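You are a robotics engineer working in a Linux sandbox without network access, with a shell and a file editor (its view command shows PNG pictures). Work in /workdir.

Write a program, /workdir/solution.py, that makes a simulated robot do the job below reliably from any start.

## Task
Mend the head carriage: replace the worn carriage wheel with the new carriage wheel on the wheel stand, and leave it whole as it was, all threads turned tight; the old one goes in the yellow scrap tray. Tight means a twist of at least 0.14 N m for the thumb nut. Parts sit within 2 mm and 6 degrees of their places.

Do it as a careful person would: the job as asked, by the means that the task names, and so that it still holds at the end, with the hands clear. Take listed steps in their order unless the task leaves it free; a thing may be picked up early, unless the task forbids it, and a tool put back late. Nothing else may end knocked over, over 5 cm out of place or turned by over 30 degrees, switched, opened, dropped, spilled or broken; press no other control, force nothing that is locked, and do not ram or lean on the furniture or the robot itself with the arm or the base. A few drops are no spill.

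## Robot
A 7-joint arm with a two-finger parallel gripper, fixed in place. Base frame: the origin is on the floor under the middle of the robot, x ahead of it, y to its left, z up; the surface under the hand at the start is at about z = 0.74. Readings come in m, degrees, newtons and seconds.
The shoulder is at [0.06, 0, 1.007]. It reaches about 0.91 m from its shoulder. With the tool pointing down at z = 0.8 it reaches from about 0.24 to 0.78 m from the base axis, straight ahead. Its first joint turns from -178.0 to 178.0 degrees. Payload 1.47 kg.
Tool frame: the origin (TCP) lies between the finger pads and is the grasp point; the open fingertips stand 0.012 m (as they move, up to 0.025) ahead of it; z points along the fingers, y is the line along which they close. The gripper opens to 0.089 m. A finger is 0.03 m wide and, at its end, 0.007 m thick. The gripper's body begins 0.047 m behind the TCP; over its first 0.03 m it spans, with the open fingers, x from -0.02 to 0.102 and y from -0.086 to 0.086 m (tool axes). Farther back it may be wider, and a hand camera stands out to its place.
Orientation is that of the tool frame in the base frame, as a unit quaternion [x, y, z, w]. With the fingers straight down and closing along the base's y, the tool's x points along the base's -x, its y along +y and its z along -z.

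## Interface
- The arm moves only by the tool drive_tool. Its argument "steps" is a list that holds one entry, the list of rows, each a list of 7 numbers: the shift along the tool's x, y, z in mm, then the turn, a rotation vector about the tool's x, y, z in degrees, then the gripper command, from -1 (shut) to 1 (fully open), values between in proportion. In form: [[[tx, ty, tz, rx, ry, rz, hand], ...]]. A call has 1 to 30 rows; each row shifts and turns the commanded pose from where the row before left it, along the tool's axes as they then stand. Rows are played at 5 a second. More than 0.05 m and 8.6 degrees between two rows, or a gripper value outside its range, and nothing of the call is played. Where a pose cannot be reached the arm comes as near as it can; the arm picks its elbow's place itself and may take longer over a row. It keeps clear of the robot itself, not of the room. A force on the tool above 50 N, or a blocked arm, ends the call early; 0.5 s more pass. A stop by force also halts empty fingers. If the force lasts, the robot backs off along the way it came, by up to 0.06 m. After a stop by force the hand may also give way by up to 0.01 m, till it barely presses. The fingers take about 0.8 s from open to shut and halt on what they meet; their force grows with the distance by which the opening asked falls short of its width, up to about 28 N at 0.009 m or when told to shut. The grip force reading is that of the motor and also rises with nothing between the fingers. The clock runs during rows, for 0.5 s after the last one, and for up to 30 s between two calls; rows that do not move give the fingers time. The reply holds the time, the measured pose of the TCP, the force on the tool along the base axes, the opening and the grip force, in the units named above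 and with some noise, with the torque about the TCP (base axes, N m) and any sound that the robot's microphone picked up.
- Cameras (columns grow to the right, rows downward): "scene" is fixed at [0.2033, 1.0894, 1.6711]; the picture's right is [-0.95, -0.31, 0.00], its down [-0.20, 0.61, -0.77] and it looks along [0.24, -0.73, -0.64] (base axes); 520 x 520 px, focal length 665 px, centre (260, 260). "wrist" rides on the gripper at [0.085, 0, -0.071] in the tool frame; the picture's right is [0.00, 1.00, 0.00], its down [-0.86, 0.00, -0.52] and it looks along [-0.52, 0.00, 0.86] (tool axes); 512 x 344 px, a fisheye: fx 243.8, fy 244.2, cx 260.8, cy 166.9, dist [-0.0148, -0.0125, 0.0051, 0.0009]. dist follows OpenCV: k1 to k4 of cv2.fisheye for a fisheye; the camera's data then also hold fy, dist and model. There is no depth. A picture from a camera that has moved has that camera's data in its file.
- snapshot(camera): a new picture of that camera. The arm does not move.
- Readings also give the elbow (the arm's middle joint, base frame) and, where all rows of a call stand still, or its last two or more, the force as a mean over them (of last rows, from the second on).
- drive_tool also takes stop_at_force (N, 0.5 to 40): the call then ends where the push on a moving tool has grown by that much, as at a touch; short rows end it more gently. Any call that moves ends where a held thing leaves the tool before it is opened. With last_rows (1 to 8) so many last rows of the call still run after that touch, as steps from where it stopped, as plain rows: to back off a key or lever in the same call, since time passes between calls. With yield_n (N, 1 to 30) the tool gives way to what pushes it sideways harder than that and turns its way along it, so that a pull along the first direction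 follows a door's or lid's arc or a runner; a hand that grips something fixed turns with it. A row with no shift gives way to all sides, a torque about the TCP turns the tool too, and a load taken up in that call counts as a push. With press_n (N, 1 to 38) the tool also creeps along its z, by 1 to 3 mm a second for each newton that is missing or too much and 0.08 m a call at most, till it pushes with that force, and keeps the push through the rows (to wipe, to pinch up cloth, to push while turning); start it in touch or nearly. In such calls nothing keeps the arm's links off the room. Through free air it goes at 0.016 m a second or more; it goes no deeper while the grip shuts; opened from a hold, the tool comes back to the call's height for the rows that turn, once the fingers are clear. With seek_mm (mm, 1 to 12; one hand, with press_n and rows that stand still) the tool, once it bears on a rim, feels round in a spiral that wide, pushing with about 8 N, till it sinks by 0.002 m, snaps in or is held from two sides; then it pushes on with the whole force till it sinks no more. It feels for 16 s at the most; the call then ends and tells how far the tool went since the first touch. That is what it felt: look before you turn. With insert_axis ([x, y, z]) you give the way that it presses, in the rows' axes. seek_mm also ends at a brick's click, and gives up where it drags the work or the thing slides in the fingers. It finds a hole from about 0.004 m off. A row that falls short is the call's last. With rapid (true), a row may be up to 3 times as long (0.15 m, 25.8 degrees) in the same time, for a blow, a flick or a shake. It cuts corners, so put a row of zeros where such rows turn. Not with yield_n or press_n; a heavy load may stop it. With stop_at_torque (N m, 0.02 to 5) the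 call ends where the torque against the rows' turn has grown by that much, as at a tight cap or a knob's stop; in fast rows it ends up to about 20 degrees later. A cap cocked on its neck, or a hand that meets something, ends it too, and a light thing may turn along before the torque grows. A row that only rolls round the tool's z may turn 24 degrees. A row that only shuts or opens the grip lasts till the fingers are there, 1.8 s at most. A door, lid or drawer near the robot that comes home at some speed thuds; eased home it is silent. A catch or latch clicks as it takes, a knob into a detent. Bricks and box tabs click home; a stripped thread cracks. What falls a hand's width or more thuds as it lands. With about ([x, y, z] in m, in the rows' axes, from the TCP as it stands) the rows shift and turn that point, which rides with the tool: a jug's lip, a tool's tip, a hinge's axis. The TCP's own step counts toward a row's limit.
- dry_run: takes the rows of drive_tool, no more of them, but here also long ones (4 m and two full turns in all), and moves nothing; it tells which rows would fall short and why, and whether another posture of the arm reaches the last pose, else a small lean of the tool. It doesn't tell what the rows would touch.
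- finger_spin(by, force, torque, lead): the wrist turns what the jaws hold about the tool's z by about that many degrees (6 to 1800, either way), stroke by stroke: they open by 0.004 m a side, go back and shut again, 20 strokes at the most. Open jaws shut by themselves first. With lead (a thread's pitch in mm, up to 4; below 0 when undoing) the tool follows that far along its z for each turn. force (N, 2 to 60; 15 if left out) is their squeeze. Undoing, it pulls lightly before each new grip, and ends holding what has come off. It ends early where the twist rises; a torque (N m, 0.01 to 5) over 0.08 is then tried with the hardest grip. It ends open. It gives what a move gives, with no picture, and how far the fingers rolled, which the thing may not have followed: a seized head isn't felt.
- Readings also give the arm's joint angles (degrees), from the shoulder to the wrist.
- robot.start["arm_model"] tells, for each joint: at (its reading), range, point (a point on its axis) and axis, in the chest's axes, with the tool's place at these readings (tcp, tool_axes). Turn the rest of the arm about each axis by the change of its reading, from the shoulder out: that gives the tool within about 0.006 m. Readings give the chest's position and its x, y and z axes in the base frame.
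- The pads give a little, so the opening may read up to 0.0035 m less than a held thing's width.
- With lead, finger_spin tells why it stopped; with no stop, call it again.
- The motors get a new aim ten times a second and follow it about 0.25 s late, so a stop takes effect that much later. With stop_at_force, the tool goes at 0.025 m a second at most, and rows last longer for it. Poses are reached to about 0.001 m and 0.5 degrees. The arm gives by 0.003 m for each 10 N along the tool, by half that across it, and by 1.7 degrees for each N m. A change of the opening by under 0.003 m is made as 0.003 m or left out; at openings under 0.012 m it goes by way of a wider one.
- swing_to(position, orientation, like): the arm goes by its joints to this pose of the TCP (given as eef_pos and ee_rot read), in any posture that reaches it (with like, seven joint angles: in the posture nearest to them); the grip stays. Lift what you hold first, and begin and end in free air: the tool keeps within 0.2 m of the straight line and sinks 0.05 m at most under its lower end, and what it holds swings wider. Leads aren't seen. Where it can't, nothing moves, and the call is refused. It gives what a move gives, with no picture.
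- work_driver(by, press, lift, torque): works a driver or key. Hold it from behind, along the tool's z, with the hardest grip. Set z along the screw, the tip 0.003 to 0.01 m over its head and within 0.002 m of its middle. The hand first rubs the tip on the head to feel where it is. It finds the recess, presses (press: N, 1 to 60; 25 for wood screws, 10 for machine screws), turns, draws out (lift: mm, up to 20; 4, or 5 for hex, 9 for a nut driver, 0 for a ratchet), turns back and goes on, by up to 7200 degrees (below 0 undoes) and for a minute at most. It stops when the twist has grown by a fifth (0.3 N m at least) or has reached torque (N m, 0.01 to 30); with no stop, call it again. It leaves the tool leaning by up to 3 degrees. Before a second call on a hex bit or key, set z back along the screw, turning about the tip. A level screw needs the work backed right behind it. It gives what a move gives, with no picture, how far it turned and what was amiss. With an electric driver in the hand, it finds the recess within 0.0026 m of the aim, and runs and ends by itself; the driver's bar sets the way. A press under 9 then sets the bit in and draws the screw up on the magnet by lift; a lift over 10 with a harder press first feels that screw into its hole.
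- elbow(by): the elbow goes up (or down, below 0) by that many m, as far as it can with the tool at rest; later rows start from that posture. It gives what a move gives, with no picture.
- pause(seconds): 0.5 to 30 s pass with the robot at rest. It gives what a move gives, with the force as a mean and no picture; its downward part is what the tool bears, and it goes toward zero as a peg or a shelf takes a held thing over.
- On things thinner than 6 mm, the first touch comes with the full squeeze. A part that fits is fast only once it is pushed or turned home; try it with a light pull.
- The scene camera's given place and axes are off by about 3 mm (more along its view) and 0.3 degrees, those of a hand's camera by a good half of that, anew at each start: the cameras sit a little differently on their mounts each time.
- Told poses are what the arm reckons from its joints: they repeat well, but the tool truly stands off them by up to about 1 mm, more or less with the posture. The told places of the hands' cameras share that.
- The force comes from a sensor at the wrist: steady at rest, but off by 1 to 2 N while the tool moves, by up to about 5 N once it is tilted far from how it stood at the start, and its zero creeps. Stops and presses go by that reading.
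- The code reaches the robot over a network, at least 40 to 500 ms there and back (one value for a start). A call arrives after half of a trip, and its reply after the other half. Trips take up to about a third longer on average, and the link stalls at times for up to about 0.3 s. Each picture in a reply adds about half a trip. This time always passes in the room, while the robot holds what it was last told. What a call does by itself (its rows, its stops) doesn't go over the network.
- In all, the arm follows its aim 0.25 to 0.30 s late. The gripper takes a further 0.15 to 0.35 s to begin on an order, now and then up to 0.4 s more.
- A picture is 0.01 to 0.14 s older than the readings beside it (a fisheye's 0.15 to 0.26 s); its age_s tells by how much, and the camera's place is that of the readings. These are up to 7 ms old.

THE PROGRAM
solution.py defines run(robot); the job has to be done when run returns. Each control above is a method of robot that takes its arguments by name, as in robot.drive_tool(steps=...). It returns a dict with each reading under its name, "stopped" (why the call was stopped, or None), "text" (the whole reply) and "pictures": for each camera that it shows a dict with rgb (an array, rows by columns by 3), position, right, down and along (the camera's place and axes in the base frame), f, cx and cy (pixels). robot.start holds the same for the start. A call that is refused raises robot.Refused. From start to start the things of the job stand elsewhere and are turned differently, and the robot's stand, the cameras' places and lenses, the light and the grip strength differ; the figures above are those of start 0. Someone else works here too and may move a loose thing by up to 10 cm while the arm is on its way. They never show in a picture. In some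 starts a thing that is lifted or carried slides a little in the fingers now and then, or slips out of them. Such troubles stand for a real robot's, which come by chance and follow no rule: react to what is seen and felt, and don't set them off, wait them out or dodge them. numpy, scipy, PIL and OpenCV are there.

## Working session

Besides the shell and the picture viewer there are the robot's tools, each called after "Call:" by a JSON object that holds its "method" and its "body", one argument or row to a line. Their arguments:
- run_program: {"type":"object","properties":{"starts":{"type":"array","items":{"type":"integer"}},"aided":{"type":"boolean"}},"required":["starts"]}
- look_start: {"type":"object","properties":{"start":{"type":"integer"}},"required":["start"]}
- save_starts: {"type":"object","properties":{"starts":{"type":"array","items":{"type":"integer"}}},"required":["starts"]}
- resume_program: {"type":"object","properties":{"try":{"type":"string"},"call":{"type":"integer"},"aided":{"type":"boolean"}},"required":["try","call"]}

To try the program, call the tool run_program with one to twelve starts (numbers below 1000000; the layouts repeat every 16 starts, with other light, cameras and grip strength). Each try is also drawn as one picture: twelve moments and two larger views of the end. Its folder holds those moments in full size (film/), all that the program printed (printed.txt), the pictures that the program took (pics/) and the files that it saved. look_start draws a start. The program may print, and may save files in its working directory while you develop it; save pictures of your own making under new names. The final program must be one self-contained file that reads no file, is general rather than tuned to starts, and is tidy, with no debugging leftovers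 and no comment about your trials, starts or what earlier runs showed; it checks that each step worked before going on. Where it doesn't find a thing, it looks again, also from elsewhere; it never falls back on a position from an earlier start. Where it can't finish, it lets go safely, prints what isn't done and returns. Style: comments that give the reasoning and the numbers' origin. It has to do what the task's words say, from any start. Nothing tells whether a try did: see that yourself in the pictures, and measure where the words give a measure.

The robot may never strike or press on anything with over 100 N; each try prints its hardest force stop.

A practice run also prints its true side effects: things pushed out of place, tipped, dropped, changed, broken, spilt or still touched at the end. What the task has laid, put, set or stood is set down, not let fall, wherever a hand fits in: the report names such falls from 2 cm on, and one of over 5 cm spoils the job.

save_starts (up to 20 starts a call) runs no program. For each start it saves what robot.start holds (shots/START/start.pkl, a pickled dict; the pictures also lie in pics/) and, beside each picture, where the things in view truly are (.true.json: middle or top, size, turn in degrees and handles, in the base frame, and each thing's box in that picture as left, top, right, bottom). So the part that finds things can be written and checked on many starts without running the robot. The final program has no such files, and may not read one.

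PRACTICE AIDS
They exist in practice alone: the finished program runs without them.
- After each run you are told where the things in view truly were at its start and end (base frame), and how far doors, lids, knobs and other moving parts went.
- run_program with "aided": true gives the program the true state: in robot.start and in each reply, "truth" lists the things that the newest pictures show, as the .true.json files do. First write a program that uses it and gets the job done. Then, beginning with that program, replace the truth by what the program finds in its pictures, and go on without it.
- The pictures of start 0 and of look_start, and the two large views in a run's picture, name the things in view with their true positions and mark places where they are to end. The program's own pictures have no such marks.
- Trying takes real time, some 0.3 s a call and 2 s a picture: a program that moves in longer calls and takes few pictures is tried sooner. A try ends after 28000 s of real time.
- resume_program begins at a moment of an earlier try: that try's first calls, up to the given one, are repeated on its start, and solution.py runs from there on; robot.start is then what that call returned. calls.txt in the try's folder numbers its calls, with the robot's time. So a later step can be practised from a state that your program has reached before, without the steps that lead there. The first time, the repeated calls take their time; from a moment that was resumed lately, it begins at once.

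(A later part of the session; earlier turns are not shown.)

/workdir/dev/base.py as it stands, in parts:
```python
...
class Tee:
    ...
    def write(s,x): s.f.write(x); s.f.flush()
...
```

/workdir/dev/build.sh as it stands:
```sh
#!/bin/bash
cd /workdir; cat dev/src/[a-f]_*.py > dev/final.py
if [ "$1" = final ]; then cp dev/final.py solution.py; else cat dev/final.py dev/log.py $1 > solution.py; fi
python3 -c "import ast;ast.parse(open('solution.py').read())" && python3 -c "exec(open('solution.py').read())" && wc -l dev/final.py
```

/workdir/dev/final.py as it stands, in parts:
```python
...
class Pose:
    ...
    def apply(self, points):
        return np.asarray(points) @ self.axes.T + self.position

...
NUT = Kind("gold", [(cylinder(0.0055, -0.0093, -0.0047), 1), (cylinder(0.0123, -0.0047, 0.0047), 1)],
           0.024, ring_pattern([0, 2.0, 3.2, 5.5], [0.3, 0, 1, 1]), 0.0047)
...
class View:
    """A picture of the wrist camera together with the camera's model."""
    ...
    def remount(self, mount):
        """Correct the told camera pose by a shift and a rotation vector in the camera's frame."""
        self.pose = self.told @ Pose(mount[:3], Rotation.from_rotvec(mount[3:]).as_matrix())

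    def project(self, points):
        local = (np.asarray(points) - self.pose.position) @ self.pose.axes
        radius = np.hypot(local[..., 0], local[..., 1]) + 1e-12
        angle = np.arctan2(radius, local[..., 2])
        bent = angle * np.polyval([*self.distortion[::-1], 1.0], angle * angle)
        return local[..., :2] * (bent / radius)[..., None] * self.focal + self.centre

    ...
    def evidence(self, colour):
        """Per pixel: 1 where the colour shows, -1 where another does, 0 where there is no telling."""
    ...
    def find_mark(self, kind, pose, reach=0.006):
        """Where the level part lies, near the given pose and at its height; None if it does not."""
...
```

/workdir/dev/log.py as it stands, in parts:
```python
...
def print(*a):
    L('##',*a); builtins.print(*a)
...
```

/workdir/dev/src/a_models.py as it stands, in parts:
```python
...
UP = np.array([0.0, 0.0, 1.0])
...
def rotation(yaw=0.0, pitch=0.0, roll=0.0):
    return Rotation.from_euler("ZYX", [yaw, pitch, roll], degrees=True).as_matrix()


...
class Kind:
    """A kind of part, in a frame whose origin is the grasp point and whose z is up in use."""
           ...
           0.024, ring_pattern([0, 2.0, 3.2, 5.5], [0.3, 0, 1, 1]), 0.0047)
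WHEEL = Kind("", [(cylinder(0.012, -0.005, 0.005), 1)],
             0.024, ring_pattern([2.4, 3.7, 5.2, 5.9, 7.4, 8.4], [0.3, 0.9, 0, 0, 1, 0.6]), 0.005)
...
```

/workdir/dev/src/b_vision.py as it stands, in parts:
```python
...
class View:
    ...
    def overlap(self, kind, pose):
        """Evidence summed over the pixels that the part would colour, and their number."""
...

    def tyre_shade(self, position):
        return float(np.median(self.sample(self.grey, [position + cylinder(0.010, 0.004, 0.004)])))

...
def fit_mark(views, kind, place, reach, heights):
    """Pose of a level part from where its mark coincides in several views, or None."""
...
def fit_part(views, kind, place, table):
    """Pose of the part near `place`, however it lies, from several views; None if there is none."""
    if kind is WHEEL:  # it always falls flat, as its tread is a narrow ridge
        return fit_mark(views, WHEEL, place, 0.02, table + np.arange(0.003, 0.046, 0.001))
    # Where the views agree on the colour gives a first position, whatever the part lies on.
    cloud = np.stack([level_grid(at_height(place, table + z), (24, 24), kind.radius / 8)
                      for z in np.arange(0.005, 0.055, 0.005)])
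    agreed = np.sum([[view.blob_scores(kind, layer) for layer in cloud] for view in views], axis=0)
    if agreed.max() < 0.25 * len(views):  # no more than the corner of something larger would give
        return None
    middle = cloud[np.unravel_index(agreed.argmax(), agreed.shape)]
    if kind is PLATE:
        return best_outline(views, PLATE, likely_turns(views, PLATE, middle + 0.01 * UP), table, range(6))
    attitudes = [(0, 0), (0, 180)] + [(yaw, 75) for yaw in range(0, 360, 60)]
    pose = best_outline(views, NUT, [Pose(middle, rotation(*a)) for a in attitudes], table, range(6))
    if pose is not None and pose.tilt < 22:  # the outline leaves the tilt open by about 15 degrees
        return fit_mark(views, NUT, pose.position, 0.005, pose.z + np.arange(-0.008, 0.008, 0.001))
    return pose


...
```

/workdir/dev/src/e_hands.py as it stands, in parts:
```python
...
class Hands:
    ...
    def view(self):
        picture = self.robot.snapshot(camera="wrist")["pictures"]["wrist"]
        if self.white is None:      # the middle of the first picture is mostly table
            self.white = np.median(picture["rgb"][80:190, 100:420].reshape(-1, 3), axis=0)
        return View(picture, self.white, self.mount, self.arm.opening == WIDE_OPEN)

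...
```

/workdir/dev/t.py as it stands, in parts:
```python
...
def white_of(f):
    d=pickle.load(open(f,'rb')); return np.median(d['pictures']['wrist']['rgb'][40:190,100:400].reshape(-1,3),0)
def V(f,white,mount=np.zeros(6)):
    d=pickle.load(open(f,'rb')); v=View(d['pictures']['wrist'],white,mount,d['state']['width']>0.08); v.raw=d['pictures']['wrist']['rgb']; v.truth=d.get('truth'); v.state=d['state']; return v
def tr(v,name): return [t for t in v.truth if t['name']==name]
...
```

```bash
cd /workdir; cat dev/t.py dev/mont.py; cat dev/t6.py | head -60; cat > dev/ov.py <<'EOF'
# overlay crops: ov.py run first last  x y z
import sys,pickle
exec(open('/workdir/dev/final.py').read())
def load(run,n):
    d=pickle.load(open('/workdir/runs/%s/s%03d.pkl'%(run,n),'rb'))
    return View(d['pictures']['wrist'],d['white'],d['mount'],d['state']['width']>0.08),d
def crop(v,p,half=32,k=5,kind=None,poses=(),ev=None):
    c=v.project(np.array(p)).round().astype(int)
    img=np.uint8(np.clip(v.rgb*150,0,255))
    if ev: img=np.uint8(np.dstack([v.evidence(ev)*127+128]*3))
    img=cv2.copyMakeBorder(img,200,200,200,200,cv2.BORDER_CONSTANT)
    c=np.clip(c,-100,[611,443])
    o=cv2.resize(img[200+c[1]-half:200+c[1]+half,200+c[0]-half:200+c[0]+half],None,fx=k,fy=k,interpolation=cv2.INTER_CUBIC)
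    for pose,col in zip(poses,[(0,255,0),(0,0,255),(255,0,255)]):
        for pts,_ in kind.solids:
            h=cv2.convexHull(np.int32((v.project(pose.apply(pts))-c+half+0.5)*k))
            cv2.polylines(o,[h],True,col,1)
    return o
def save(rows,name):
    w=max(sum(i.shape[1] for i in r) for r in rows)
    out=np.vstack([np.pad(np.hstack(r),((0,0),(0,w-sum(i.shape[1] for i in r)),(0,0))) for r in rows])
    cv2.imwrite('/workdir/tmp/'+name,out[...,::-1])
EOF
cat > /tmp/a.py <<'EOF'
exec(open('/workdir/dev/ov.py').read())
rows=[]
for run,ns,p in (('017_start0',(10,11,12),(0.5335,0.0297,0.7498)),('017_start8',(10,11,12),(0.6855,-0.1213,0.749))):
    vs=[load(run,n)[0] for n in ns]
    rows.append([crop(v,p,kind=NUT,poses=[Pose(np.array(p))]) for v in vs])
    rows.append([crop(v,p,kind=NUT,ev='gold') for v in vs])
save(rows,'o.png')
EOF
python3 /tmp/a.py
```

```text
import sys,pickle,glob,os,time,numpy as np,cv2
np.set_printoptions(precision=2,suppress=True,linewidth=170)
exec(open('dev/src/a_models.py').read()+open('dev/src/b_vision.py').read())
def white_of(f):
    d=pickle.load(open(f,'rb')); return np.median(d['pictures']['wrist']['rgb'][40:190,100:400].reshape(-1,3),0)
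def V(f,white,mount=np.zeros(6)):
    d=pickle.load(open(f,'rb')); v=View(d['pictures']['wrist'],white,mount,d['state']['width']>0.08); v.raw=d['pictures']['wrist']['rgb']; v.truth=d.get('truth'); v.state=d['state']; return v
def tr(v,name): return [t for t in v.truth if t['name']==name]
T=0.74
import sys,cv2,numpy as np,pickle
def load(f):
    if f.endswith('.pkl'):
        d=pickle.load(open(f,'rb')); p=d['pictures'] if 'pictures' in d else {'w':d}
        return list(p.values())[0]['rgb'][...,::-1]
    return cv2.imread(f)
def mont(files,out,cols=2,scale=2,crop=None):
    ims=[]
    for f in files:
        a=load(f) if isinstance(f,str) else f
        if crop: a=a[crop[1]:crop[3],crop[0]:crop[2]]
        a=cv2.resize(a,None,fx=scale,fy=scale,interpolation=cv2.INTER_CUBIC)
        if isinstance(f,str): cv2.putText(a,f.split('/')[-1],(5,15),0,0.5,(0,255,255),1)
        ims.append(a)
    h=max(i.shape[0] for i in ims);w=max(i.shape[1] for i in ims)
    ims=[cv2.copyMakeBorder(i,0,h-i.shape[0],0,w-i.shape[1],0) for i in ims]
    while len(ims)%cols: ims.append(np.zeros_like(ims[0]))
    cv2.imwrite(out,np.vstack([np.hstack(ims[i:i+cols]) for i in range(0,len(ims),cols)]))
if __name__=='__main__':
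    out,cols,scale,crop=sys.argv[1:5]
    mont(sys.argv[5:],out,int(cols),float(scale),None if crop=='-' else [int(x) for x in crop.split(',')])
exec(open('dev/t.py').read())
ims=[]
for s,r in [(s,'008') for s in (2,3,4,5,6,7,8,9,11,13,14,15)]:
    d=f'runs/{r}_start{s}/'; w=white_of(d+'o0.pkl'); o=V(d+'o0.pkl',w)
    c=np.array(tr(o,'front plate')[0]['centre'])
    t0=time.time()
    res=[(round(apart(p,c)*1000),(lambda f: None if f is None else (round(f.yaw),round(apart(f.position,c+[0.0075,0,0])*1000)))(fit_level([o],PLATE,at_height(p,T+PLATE_SEAT),T))) for p in o.candidates(PLATE,np.array([0.6,0.05,T+0.033]),0.45)]
    ty=fit_level([o],TRAY,at_height(o.candidates(TRAY,at_height(c,T+0.012),0.4)[0],T),T)
    print(s,res,"%.2f"%fit_outline([o],PLATE,Pose(at_height(c+[0.0075,0,0],T+PLATE_SEAT)),T,[0,1,5],2)[2],(ty.position-tr(o,'scrap tray')[0]['centre'])*1000,ty.yaw,'%.1f'%(time.time()-t0))
    pl=level_grid(at_height(c,T),(100,130),0.003); m=o.bare_table(pl)
    im=o.sample(o.raw,pl).copy(); im[m]=im[m]//2+np.uint8([0,100,0])
    ims.append(im[::-1,::-1])
cv2.imwrite('tmp/a.png',cv2.resize(np.vstack([np.hstack(ims[i:i+4]) for i in (0,4,8)])[...,::-1],None,fx=1.5,fy=1.5))
```

View /workdir/tmp/o.png

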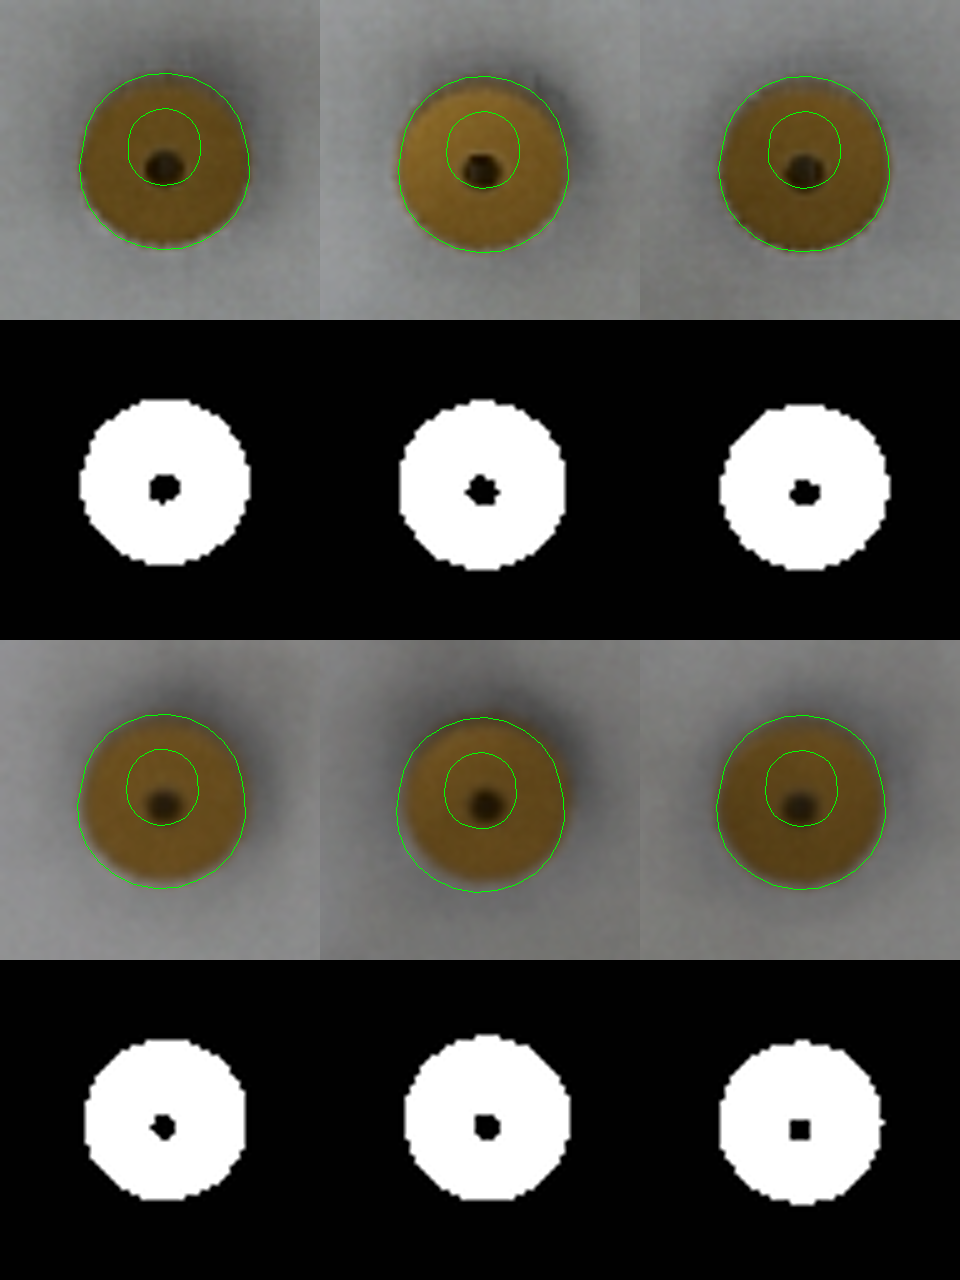

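```bash
cd /workdir; grep -n 'snap\|locate' runs/017_start8/log.txt | cut -c1-150 | sed -n 1,60p | awk '{printf "%s | ", $0; if (NR%4==0) print ""}' | cut -c1-250; cat > /tmp/a.py <<'EOF'
exec(open('/workdir/dev/ov.py').read())
np.set_printoptions(precision=1,suppress=True,linewidth=170)
for run,ns in (('017_start0',(3,4,5,7,8,9,10,11,12,22,23,24)),('017_start8',(3,4,5,7,8,9,10,11,12,14,15,16,22,23,24))):
    m=load(run,9)[1]['mount']
    for n in ns:
        v,d=load(run,n); v.remount(m)
        out=[]
        for t in d['truth']:
            if t['name']=='thumb nut' and t['tilt']==0:
                p=np.array(t['centre'])+[0,0,0.0023]
                f=v.find_mark(NUT,Pose(p))
                if f is not None: out.append((f-p)[:2]*1000)
        print(run,n,v.pose.position*1000,out)
print([t for t in d['truth'] if t['name']=='thumb nut'])
EOF
python3 /tmp/a.py
```

```text
5:      snap 1 call 3 | 9:      snap 2 call 5 | 15:      snap 3 call 11 | 17:      snap 4 call 14 | 
19:      snap 5 call 17 | 23:      snap 6 call 19 | 28:      snap 7 call 21 | 31:      snap 8 call 24 | 
86:> locate thumb nut | 89:      snap 9 call 62 | 91:      snap 10 call 65 | 93:      snap 11 call 68 | 
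95:      snap 12 call 71 | 96:< locate [ 0.6844 -0.1217  0.7448] [-151.4   -5.5  174.7] level False TRUE [0.687, -0.121, 0.747] yaw -77.0 tilt 0 cpu 2.1 | 117:> locate thumb nut | 120:      snap 13 call 88 | 
122:      snap 14 call 91 | 124:      snap 15 call 94 | 126:      snap 16 call 97 | 127:< locate [ 0.6869 -0.1144  0.7455] [-145.8   -8.5  172.8] level False TRUE [0.689, -0.114, 0.747] yaw -6.0 tilt 0 cpu 1.7 | 
146:> locate thumb nut | 149:      snap 17 call 112 | 151:      snap 18 call 115 | 153:      snap 19 call 118 | 
155:      snap 20 call 121 | 156:< locate [ 0.6832 -0.1035  0.7502] [ 58.8  32.2 -29.5] level False TRUE [0.685, -0.104, 0.749] yaw 33.0 tilt 38 cpu 1.9 | 178:> locate thumb nut | 181:      snap 21 call 139 | 
183:      snap 22 call 142 | 185:      snap 23 call 145 | 187:      snap 24 call 148 | 188:< locate [ 0.6831 -0.1237  0.7455] [0. 0. 0.] level False TRUE [0.685, -0.123, 0.747] yaw -168.0 tilt 0 cpu 2.2 | 
193:      snap 25 call 151 | 210:> locate thumb nut | 213:      snap 26 call 166 | 215:      snap 27 call 169 | 
217:      snap 28 call 172 | 219:      snap 29 call 175 | 220:< locate [ 0.6836 -0.1245  0.7456] [-78.2   6.3 171.2] level False TRUE [0.686, -0.124, 0.747] yaw -154.0 tilt 0 cpu 2.0 | 239:> locate thumb nut | 
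242:      snap 30 call 190 | 244:      snap 31 call 193 | 246:      snap 32 call 196 | 248:      snap 33 call 199 | 
249:< locate [ 0.6841 -0.1026  0.7504] [112.1  43.4   0.8] level False TRUE [0.686, -0.104, 0.749] yaw -67.0 tilt 38 cpu 2.0 | 270:> locate thumb nut | 273:      snap 34 call 216 | 275:      snap 35 call 219 | 
277:      snap 36 call 222 | 279:      snap 37 call 225 | 280:< locate [ 0.6821 -0.1223  0.7457] [ 175.4  -10.  -178.9] level False TRUE [0.684, -0.121, 0.747] yaw 81.0 tilt 0 cpu 2.1 | 301:> locate thumb nut | 
304:      snap 38 call 242 | 306:      snap 39 call 245 | 308:      snap 40 call 248 | 310:      snap 41 call 251 | 
311:< locate [ 0.6864 -0.1113  0.7462] [-169.8  -11.4  177.3] level False TRUE [0.688, -0.111, 0.747] yaw -136.0 tilt 0 cpu 1.7 | 330:> locate thumb nut | 333:      snap 42 call 266 | 335:      snap 43 call 269 | 
017_start0 3 [595.5 153.5 921.2] [array([-0.1, -0.3]), array([-0.3, -1. ]), array([-0.4, -0.6])]
017_start0 4 [583.2 100.2 922.4] [array([-0.1,  0.2]), array([-0.1, -0.5]), array([-0.3, -0.2])]
017_start0 5 [555.9 191.  922.3] [array([ 0.2, -0.8]), array([ 0.1, -1.2]), array([-0.2, -0.6])]
017_start0 7 [645.7  81.1 904.8] [array([-0.9,  0.8]), array([-1., -0.]), array([-1.5,  0.6])]
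017_start0 8 [645.   80.5 875. ] [array([-1.2,  1.4]), array([-1.2,  0.3]), array([-2.3,  1. ])]
017_start0 9 [587.5  33.7 921.9] [array([-0.3,  0.9]), array([-0.5, -0.5]), array([-0.6,  0.8])]
017_start0 10 [590.   34.5 921.9] [array([-0.2,  0.9]), array([-0.4, -0.2]), array([-0.4,  0.9])]
017_start0 11 [565.  -16.2 922. ] [array([-1.2,  1.9]), array([-0.3, -0.3]), array([-0.3,  1.8])]
017_start0 12 [558.5  78.4 922.8] [array([-0.6, -0.7])]
017_start0 22 [591.8  18.6 922.2] [array([-0. ,  0.9]), array([-0.9, -0.5]), array([-0.2,  0.9])]
017_start0 23 [562.6  64.6 922.7] [array([-0.7, -0.7])]
017_start0 24 [507.5  62.1 921.7] [array([-0.4, -1. ])]
017_start8 3 [749.9 -15.  922. ] [array([-1.1, -0.9]), array([-0.8, -1.3]), array([-0.9, -1. ])]
017_start8 4 [721.5 -62.7 922.8] [array([-1.4, -1.4]), array([-1.4, -1.3]), array([-0.9, -1.5])]
017_start8 5 [723.   35.  923.3] [array([-1.1, -1.5]), array([-1.3, -1.7]), array([-1.2, -1.3])]
017_start8 7 [795.3 -72.8 906.8] [array([-1.3, -0.1]), array([-1.5, -0.8]), array([-1.8, -0.5])]
017_start8 8 [794.5 -71.1 876.7] [array([-1.1, -0.7]), array([-1.3, -1. ]), array([-1.4, -0.9])]
017_start8 9 [ 740.5 -132.2  923.7] [array([-0.7, -0.5]), array([-0.9, -1. ]), array([-0.4, -0.5])]
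017_start8 10 [ 740.8 -134.3  923.7] [array([-0.9, -0.6]), array([-1. , -0.9]), array([-0.6, -0.5])]
017_start8 11 [ 703.7 -176.2  923.1] [array([-1.4, -1.8]), array([-2. , -1.8]), array([-1.1, -1.3])]
017_start8 12 [723.  -80.9 923.4] [array([-1.4,  0. ]), array([-0.9,  0.2])]
017_start8 14 [ 744.7 -127.   922.9] [array([-0.6,  0.1]), array([-0.9, -0.6]), array([-0.6,  0. ])]
017_start8 15 [ 708.1 -170.6  923.4] [array([-0.8, -1.1]), array([-1. , -1.5]), array([-0.6, -0.9])]
017_start8 16 [725.3 -75.7 922.8] [array([-1.4, -0.2]), array([-0.8, -0.2])]
017_start8 22 [ 738.8 -136.4  923.5] [array([-0.5, -0.5]), array([-0.7, -1. ]), array([-0.4, -0.4])]
017_start8 23 [ 702.1 -178.5  923.2] [array([-1.4, -2.4]), array([-1.2, -2.2]), array([-0.6, -2. ])]
017_start8 24 [720.5 -84.2 923.7] [array([-1.4, -0.2]), array([-0.8,  0.2])]
[{'name': 'thumb nut', 'centre': [0.716, 0.016, 0.78], 'size': [0.025, 0.025, 0.014], 'yaw': -90.0, 'tilt': 0, 'foot_top_z': [0.773, 0.787]}, {'name': 'thumb nut', 'centre': [0.685, -0.123, 0.747], 'size': [0.025, 0.025, 0.014], 'yaw': -168.0, 'tilt': 0, 'foot_top_z': [0.74, 0.754]}, {'name': 'thumb nut', 'centre': [0.655, -0.012, 0.78], 'size': [0.025, 0.025, 0.014], 'yaw': -90.0, 'tilt': 0, 'foot_top_z': [0.773, 0.787]}]
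```

```bash
cd /workdir; cat dev/t5.py; ls runs/015_start5 runs/016_start2 | head -80 | tr '\n' ' '
```

```text
exec(open('dev/t.py').read())
mounts=pickle.load(open('tmp/mounts.pkl','rb'))
K={'thumb nut':NUT,'worn carriage wheel':WHEEL,'front plate':PLATE}
cases=[(f'runs/{r}_start{s}/{t}_%d.pkl',s,nm,(0,1,2)) for r,s in (('015',5),('016',2)) for t,nm in (('side1','thumb nut'),('flip1','thumb nut'),('side2','thumb nut'),('back','thumb nut'),('oncar','thumb nut'),('wflat','worn carriage wheel'),('wside','worn carriage wheel'),('pflat','front plate'),('paskew','front plate'))]
cases+=[('runs/012_start4/lost%d.pkl',4,'thumb nut',(1,2,3)),('runs/012_start7/lost%d.pkl',7,'worn carriage wheel',(1,2,3))]
for f,s,nm,idx in cases:
    w=white_of(f'runs/012_start{s}/o0.pkl'); vs=[V(f%i,w,mounts[s]) for i in idx]
    tcp=np.mean([v.state['eef_pos'] for v in vs[1:]],0)
    ts=tr(vs[1],nm) or tr(vs[0],nm)
    if not ts: print(f,'none'); continue
    t=min(ts,key=lambda t:apart(t['centre'],tcp)); p=np.array(t['centre']); t0=time.time()
    r=fit_part(vs,K[nm],p+[0.004,-0.005,0],T)
    print(f[5:-7],'true',p,t['yaw'],t['tilt'],t['foot_top_z'],'|',None if r is None else ((r.position-p)*1000,'tilt %.0f yaw %.0f'%(r.tilt,r.yaw),r.axes[:,2]),'%.1fs'%(time.time()-t0))
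runs/015_start5: back_0.pkl back_1.pkl back_2.pkl calls.txt film film.png flip1_0.pkl flip1_1.pkl flip1_2.pkl log.txt oncar_0.pkl oncar_1.pkl oncar_2.pkl paskew_0.pkl paskew_1.pkl paskew_2.pkl pflat_0.pkl pflat_1.pkl pflat_2.pkl pics printed.txt side1_0.pkl side1_1.pkl side1_2.pkl side2_0.pkl side2_1.pkl side2_2.pkl solution.py sv0.pkl sv1.pkl up_0.pkl wflat_0.pkl wflat_1.pkl wflat_2.pkl wside_0.pkl wside_1.pkl wside_2.pkl wside_3.pkl wside_4.pkl x.pkl  runs/016_start2: back_0.pkl back_1.pkl back_2.pkl calls.txt film film.png flip1_0.pkl flip1_1.pkl flip1_2.pkl log.txt oncar_0.pkl oncar_1.pkl oncar_2.pkl paskew_0.pkl paskew_1.pkl paskew_2.pkl pflat_0.pkl pflat_1.pkl pflat_2.pkl pics printed.txt side1_0.pkl side1_1.pkl side1_2.pkl side2_0.pkl side2_1.pkl side2_2.pkl solution.py sv0.pkl sv1.pkl up_0.pkl wflat_0.pkl wflat_1.pkl wflat_2.pkl wside_0.pkl wside_1.pkl wside_2.pkl 
```

```bash
cd /workdir; python3 - <<'EOF'
import re
p='dev/src/b_vision.py'; s=open(p).read()
s=s.replace('''    if pose is not None and pose.tilt < 22:  # the outline leaves the tilt open by about 15 degrees
        return fit_mark(views, NUT, pose.position, 0.005, pose.z + np.arange(-0.008, 0.008, 0.001))
    return pose
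''','''    if pose is None or 22 < pose.tilt < 158:  # the outline leaves the tilt open by about 15 degrees
        return pose
    flat = fit_mark(views, NUT, pose.position, 0.006, pose.z + np.arange(-0.008, 0.012, 0.001))
    if flat is None or sum(view.uprightness(flat) for view in views) >= 0:
        return flat
    return flat @ UPTURNED
''')
s=s.replace('''    def tyre_shade(self''','''    def uprightness(self, nut):
        """Positive if a flat nut is the right way up: upturned, its disc lies lower under the bore."""
        found = self.find_mark(NUT, nut)
        if found is None:
            return 0.0
        (upright, area), (upturned, _) = (self.overlap(NUT, pose) for pose in (Pose(found), Pose(found) @ UPTURNED))
        return (upright - upturned) / max(area, 1.0)

    def tyre_shade(self''')
open(p,'w').write(s)
p='dev/src/a_models.py'; s=open(p).read()
s=s.replace('''WHEEL = Kind(""''','''UPTURNED = Pose((NUT.mark_z + NUT.bottom) * UP, rotation(0, 180))  # a nut with its collar for a top
WHEEL = Kind(""''')
open(p,'w').write(s)
EOF
dev/build.sh; cat > /tmp/a.py <<'EOF'
exec(open('/workdir/dev/ov.py').read())
np.set_printoptions(precision=2,suppress=True,linewidth=170)
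for run,ns in (('017_start0',(7,8,9,10,11,12,22,23,24)),('017_start8',(7,8,9,10,11,12,14,15,16,22,23,24,25))):
    for n in ns:
        v,d=load(run,n)
        out=[]
        for t in d['truth']:
            if t['name']=='thumb nut' and t['tilt']==0:
                p=np.array(t['centre'])+[0,0,0.0023]
                dd=v.pose.position-p
                out.append('%.0f: %.3f'%(np.degrees(np.arctan2(np.hypot(*dd[:2]),dd[2])),v.uprightness(Pose(p))))
        print(run,n,out)
exec(open('dev/t.py').read())
mounts=pickle.load(open('tmp/mounts.pkl','rb'))
for r,s in (('015',5),('016',2)):
  for f in sorted(glob.glob(f'runs/{r}_start{s}/*_?.pkl')):
    v=V(f,white_of(f'runs/012_start{s}/o0.pkl'),mounts[s])
    for t in tr(v,'thumb nut'):
        if (t['tilt']<5 or t['tilt']>175) and t['centre'][2]<0.75:
            p=np.array(t['centre'])+[0,0,0.0023]; dd=v.pose.position-p
            print(f,t['tilt'],'%.0f: %.3f'%(np.degrees(np.arctan2(np.hypot(*dd[:2]),dd[2])),v.uprightness(Pose(p))))
EOF
python3 /tmp/a.py
```

```text
1345 dev/final.py
017_start0 7 ['44: 1.374', '35: 0.137', '51: 0.000']
017_start0 8 ['51: 0.000', '42: 104.780', '59: 0.000']
017_start0 9 ['44: 0.259', '17: 0.062', '44: 0.307']
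017_start0 10 ['44: 0.252', '18: 0.074', '44: 0.296']
017_start0 11 ['53: 0.000', '18: 0.090', '50: 0.285']
017_start0 12 ['32: 0.000', '17: 0.066', '30: 0.000']
017_start0 22 ['47: 0.272', '18: 0.059', '47: 0.323']
017_start0 23 ['36: 0.000', '18: 0.082', '34: 0.000']
017_start0 24 ['41: 0.000', '17: 0.085', '29: 0.000']
017_start8 7 ['44: 1.419', '35: 0.136', '51: 0.000']
017_start8 8 ['51: 0.000', '42: 8.670', '58: 0.000']
017_start8 9 ['47: 0.210', '17: 0.025', '46: 0.289']
017_start8 10 ['47: 0.210', '18: 0.030', '47: 0.291']
017_start8 11 ['54: 0.304', '18: 0.050', '51: 0.257']
017_start8 12 ['35: 0.000', '17: 0.025', '34: 0.196']
017_start8 14 ['46: 0.218', '18: 0.037', '46: 0.323']
017_start8 15 ['53: 0.314', '19: 0.068', '50: 0.244']
017_start8 16 ['33: 0.000', '17: 0.015', '34: 0.184']
017_start8 22 ['48: 0.218', '18: 0.047', '47: 0.276']
017_start8 23 ['54: 0.314', '18: 0.058', '51: 0.230']
017_start8 24 ['35: 0.000', '17: 0.023', '35: 0.202']
017_start8 25 ['62: 0.615', '35: 0.157', '63: 0.000']
runs/015_start5/back_0.pkl 0 35: 0.158
runs/015_start5/back_0.pkl 0 48: 17.224
runs/015_start5/back_0.pkl 0 20: 0.104
runs/015_start5/back_1.pkl 0 22: 0.000
runs/015_start5/back_1.pkl 0 39: 0.231
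runs/015_start5/back_1.pkl 0 20: 0.109
runs/015_start5/back_2.pkl 0 45: 0.622
runs/015_start5/back_2.pkl 0 51: 0.270
runs/015_start5/back_2.pkl 0 20: 0.072
runs/015_start5/flip1_0.pkl 0 35: 0.168
runs/015_start5/flip1_0.pkl 0 48: 29.341
runs/015_start5/flip1_0.pkl 180 21: -0.056
runs/015_start5/flip1_1.pkl 0 21: 0.000
runs/015_start5/flip1_1.pkl 0 39: 0.230
runs/015_start5/flip1_1.pkl 180 19: -0.049
runs/015_start5/flip1_2.pkl 0 45: 0.500
runs/015_start5/flip1_2.pkl 0 51: 0.248
runs/015_start5/flip1_2.pkl 180 22: -0.043
runs/015_start5/oncar_0.pkl 0 46: 0.980
runs/015_start5/oncar_0.pkl 0 60: 0.826
runs/015_start5/oncar_1.pkl 0 49: 0.279
runs/015_start5/oncar_1.pkl 0 60: 0.000
runs/015_start5/oncar_2.pkl 0 45: 0.247
runs/015_start5/oncar_2.pkl 0 55: 0.357
runs/015_start5/paskew_0.pkl 0 44: 0.268
runs/015_start5/paskew_0.pkl 0 60: 0.345
runs/015_start5/paskew_1.pkl 0 45: 0.324
runs/015_start5/paskew_1.pkl 0 59: 0.000
runs/015_start5/paskew_2.pkl 0 36: 0.201
runs/015_start5/paskew_2.pkl 0 57: 0.313
runs/015_start5/pflat_0.pkl 0 46: 11.666
runs/015_start5/pflat_0.pkl 0 37: 0.206
runs/015_start5/pflat_1.pkl 0 39: 0.173
runs/015_start5/pflat_1.pkl 0 49: 0.273
runs/015_start5/pflat_2.pkl 0 12: 0.000
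runs/015_start5/pflat_2.pkl 0 39: 0.210
runs/015_start5/side1_0.pkl 0 34: 0.179
runs/015_start5/side1_0.pkl 0 48: 19.110
runs/015_start5/side1_1.pkl 0 21: 0.000
runs/015_start5/side1_1.pkl 0 39: 0.238
runs/015_start5/side1_2.pkl 0 45: 0.550
runs/015_start5/side1_2.pkl 0 51: 0.273
runs/015_start5/side2_0.pkl 0 35: 0.164
runs/015_start5/side2_0.pkl 0 48: 18.667
runs/015_start5/side2_1.pkl 0 21: 0.000
runs/015_start5/side2_1.pkl 0 39: 0.233
runs/015_start5/side2_2.pkl 0 45: 0.517
runs/015_start5/side2_2.pkl 0 51: 0.270
runs/015_start5/up_0.pkl 0 3: 0.008
runs/015_start5/up_0.pkl 0 37: 0.220
runs/015_start5/up_0.pkl 0 19: 0.074
runs/015_start5/wflat_0.pkl 0 35: 0.169
runs/015_start5/wflat_0.pkl 0 48: 12.780
runs/015_start5/wflat_1.pkl 0 21: 0.000
runs/015_start5/wflat_1.pkl 0 39: 0.237
runs/015_start5/wflat_2.pkl 0 45: 0.497
runs/015_start5/wflat_2.pkl 0 51: 0.263
runs/015_start5/wside_0.pkl 0 34: 0.169
runs/015_start5/wside_0.pkl 0 48: 21.220
runs/015_start5/wside_1.pkl 0 21: 0.000
runs/015_start5/wside_1.pkl 0 39: 0.242
runs/015_start5/wside_2.pkl 0 45: 0.523
runs/015_start5/wside_2.pkl 0 50: 0.270
runs/015_start5/wside_3.pkl 0 31: 0.196
runs/015_start5/wside_3.pkl 0 27: 0.000
runs/015_start5/wside_4.pkl 0 46: 1.816
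runs/015_start5/wside_4.pkl 0 37: 0.198
runs/016_start2/back_0.pkl 0 35: 0.180
runs/016_start2/back_0.pkl 0 48: 5.667
runs/016_start2/back_0.pkl 0 20: 0.088
runs/016_start2/back_1.pkl 0 23: 0.000
runs/016_start2/back_1.pkl 0 38: 0.243
runs/016_start2/back_1.pkl 0 20: 0.118
runs/016_start2/back_2.pkl 0 45: 0.548
runs/016_start2/back_2.pkl 0 50: 0.283
runs/016_start2/back_2.pkl 0 20: 0.087
runs/016_start2/flip1_0.pkl 0 35: 0.173
runs/016_start2/flip1_0.pkl 0 48: 19.784
runs/016_start2/flip1_0.pkl 180 21: -0.051
runs/016_start2/flip1_1.pkl 0 23: 0.000
runs/016_start2/flip1_1.pkl 0 38: 0.252
runs/016_start2/flip1_1.pkl 180 20: -0.050
runs/016_start2/flip1_2.pkl 0 45: 0.568
runs/016_start2/flip1_2.pkl 0 50: 0.279
runs/016_start2/flip1_2.pkl 180 20: -0.050
runs/016_start2/oncar_0.pkl 0 46: 0.658
runs/016_start2/oncar_0.pkl 0 60: 0.000
runs/016_start2/oncar_0.pkl 180 26: -0.063
runs/016_start2/oncar_1.pkl 0 49: 0.282
runs/016_start2/oncar_1.pkl 0 60: 0.000
runs/016_start2/oncar_1.pkl 180 23: 0.000
runs/016_start2/oncar_2.pkl 0 45: 0.263
runs/016_start2/oncar_2.pkl 0 56: 0.357
runs/016_start2/oncar_2.pkl 180 36: -0.056
runs/016_start2/paskew_0.pkl 0 44: 0.270
runs/016_start2/paskew_0.pkl 0 60: 0.353
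runs/016_start2/paskew_0.pkl 180 36: -0.132
runs/016_start2/paskew_1.pkl 0 45: 0.280
runs/016_start2/paskew_1.pkl 0 59: 0.000
runs/016_start2/paskew_1.pkl 180 27: 0.000
runs/016_start2/paskew_2.pkl 0 36: 0.193
runs/016_start2/paskew_2.pkl 0 57: 0.294
runs/016_start2/paskew_2.pkl 180 46: -0.048
runs/016_start2/pflat_0.pkl 0 28: 0.153
runs/016_start2/pflat_0.pkl 0 48: 0.000
runs/016_start2/pflat_0.pkl 180 46: 0.000
runs/016_start2/pflat_1.pkl 0 39: 0.180
runs/016_start2/pflat_1.pkl 0 49: 0.331
runs/016_start2/pflat_1.pkl 180 47: 0.000
runs/016_start2/pflat_2.pkl 0 13: 0.000
runs/016_start2/pflat_2.pkl 0 40: 0.213
runs/016_start2/pflat_2.pkl 180 53: -0.259
runs/016_start2/side1_0.pkl 0 34: 0.171
runs/016_start2/side1_0.pkl 0 48: 17.224
runs/016_start2/side1_1.pkl 0 23: 0.000
runs/016_start2/side1_1.pkl 0 38: 0.251
runs/016_start2/side1_2.pkl 0 45: 0.503
runs/016_start2/side1_2.pkl 0 50: 0.270
runs/016_start2/side2_0.pkl 0 35: 0.176
runs/016_start2/side2_0.pkl 0 48: 23.886
runs/016_start2/side2_1.pkl 0 23: 0.000
runs/016_start2/side2_1.pkl 0 38: 0.258
runs/016_start2/side2_2.pkl 0 45: 0.525
runs/016_start2/side2_2.pkl 0 50: 0.290
runs/016_start2/up_0.pkl 0 4: 0.039
runs/016_start2/up_0.pkl 0 37: 0.242
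runs/016_start2/up_0.pkl 0 18: 0.081
runs/016_start2/wflat_0.pkl 0 34: 0.175
runs/016_start2/wflat_0.pkl 0 48: 10.557
runs/016_start2/wflat_0.pkl 180 64: 0.000
runs/016_start2/wflat_1.pkl 0 22: 0.000
runs/016_start2/wflat_1.pkl 0 38: 0.243
runs/016_start2/wflat_1.pkl 180 62: 0.000
runs/016_start2/wflat_2.pkl 0 45: 0.522
runs/016_start2/wflat_2.pkl 0 50: 0.271
runs/016_start2/wflat_2.pkl 180 67: 0.000
runs/016_start2/wside_0.pkl 0 35: 0.184
runs/016_start2/wside_0.pkl 0 48: 23.557
runs/016_start2/wside_0.pkl 180 64: 0.000
runs/016_start2/wside_1.pkl 0 23: 0.000
runs/016_start2/wside_1.pkl 0 38: 0.245
runs/016_start2/wside_1.pkl 180 62: 0.000
runs/016_start2/wside_2.pkl 0 45: 0.565
runs/016_start2/wside_2.pkl 0 50: 0.262
runs/016_start2/wside_2.pkl 180 67: 0.000
runs/016_start2/wside_3.pkl 0 35: 0.218
runs/016_start2/wside_3.pkl 0 27: 0.000
runs/016_start2/wside_3.pkl 180 65: 0.000
runs/016_start2/wside_4.pkl 0 48: 0.244
runs/016_start2/wside_4.pkl 0 47: 0.408
runs/016_start2/wside_4.pkl 180 69: 0.000
```

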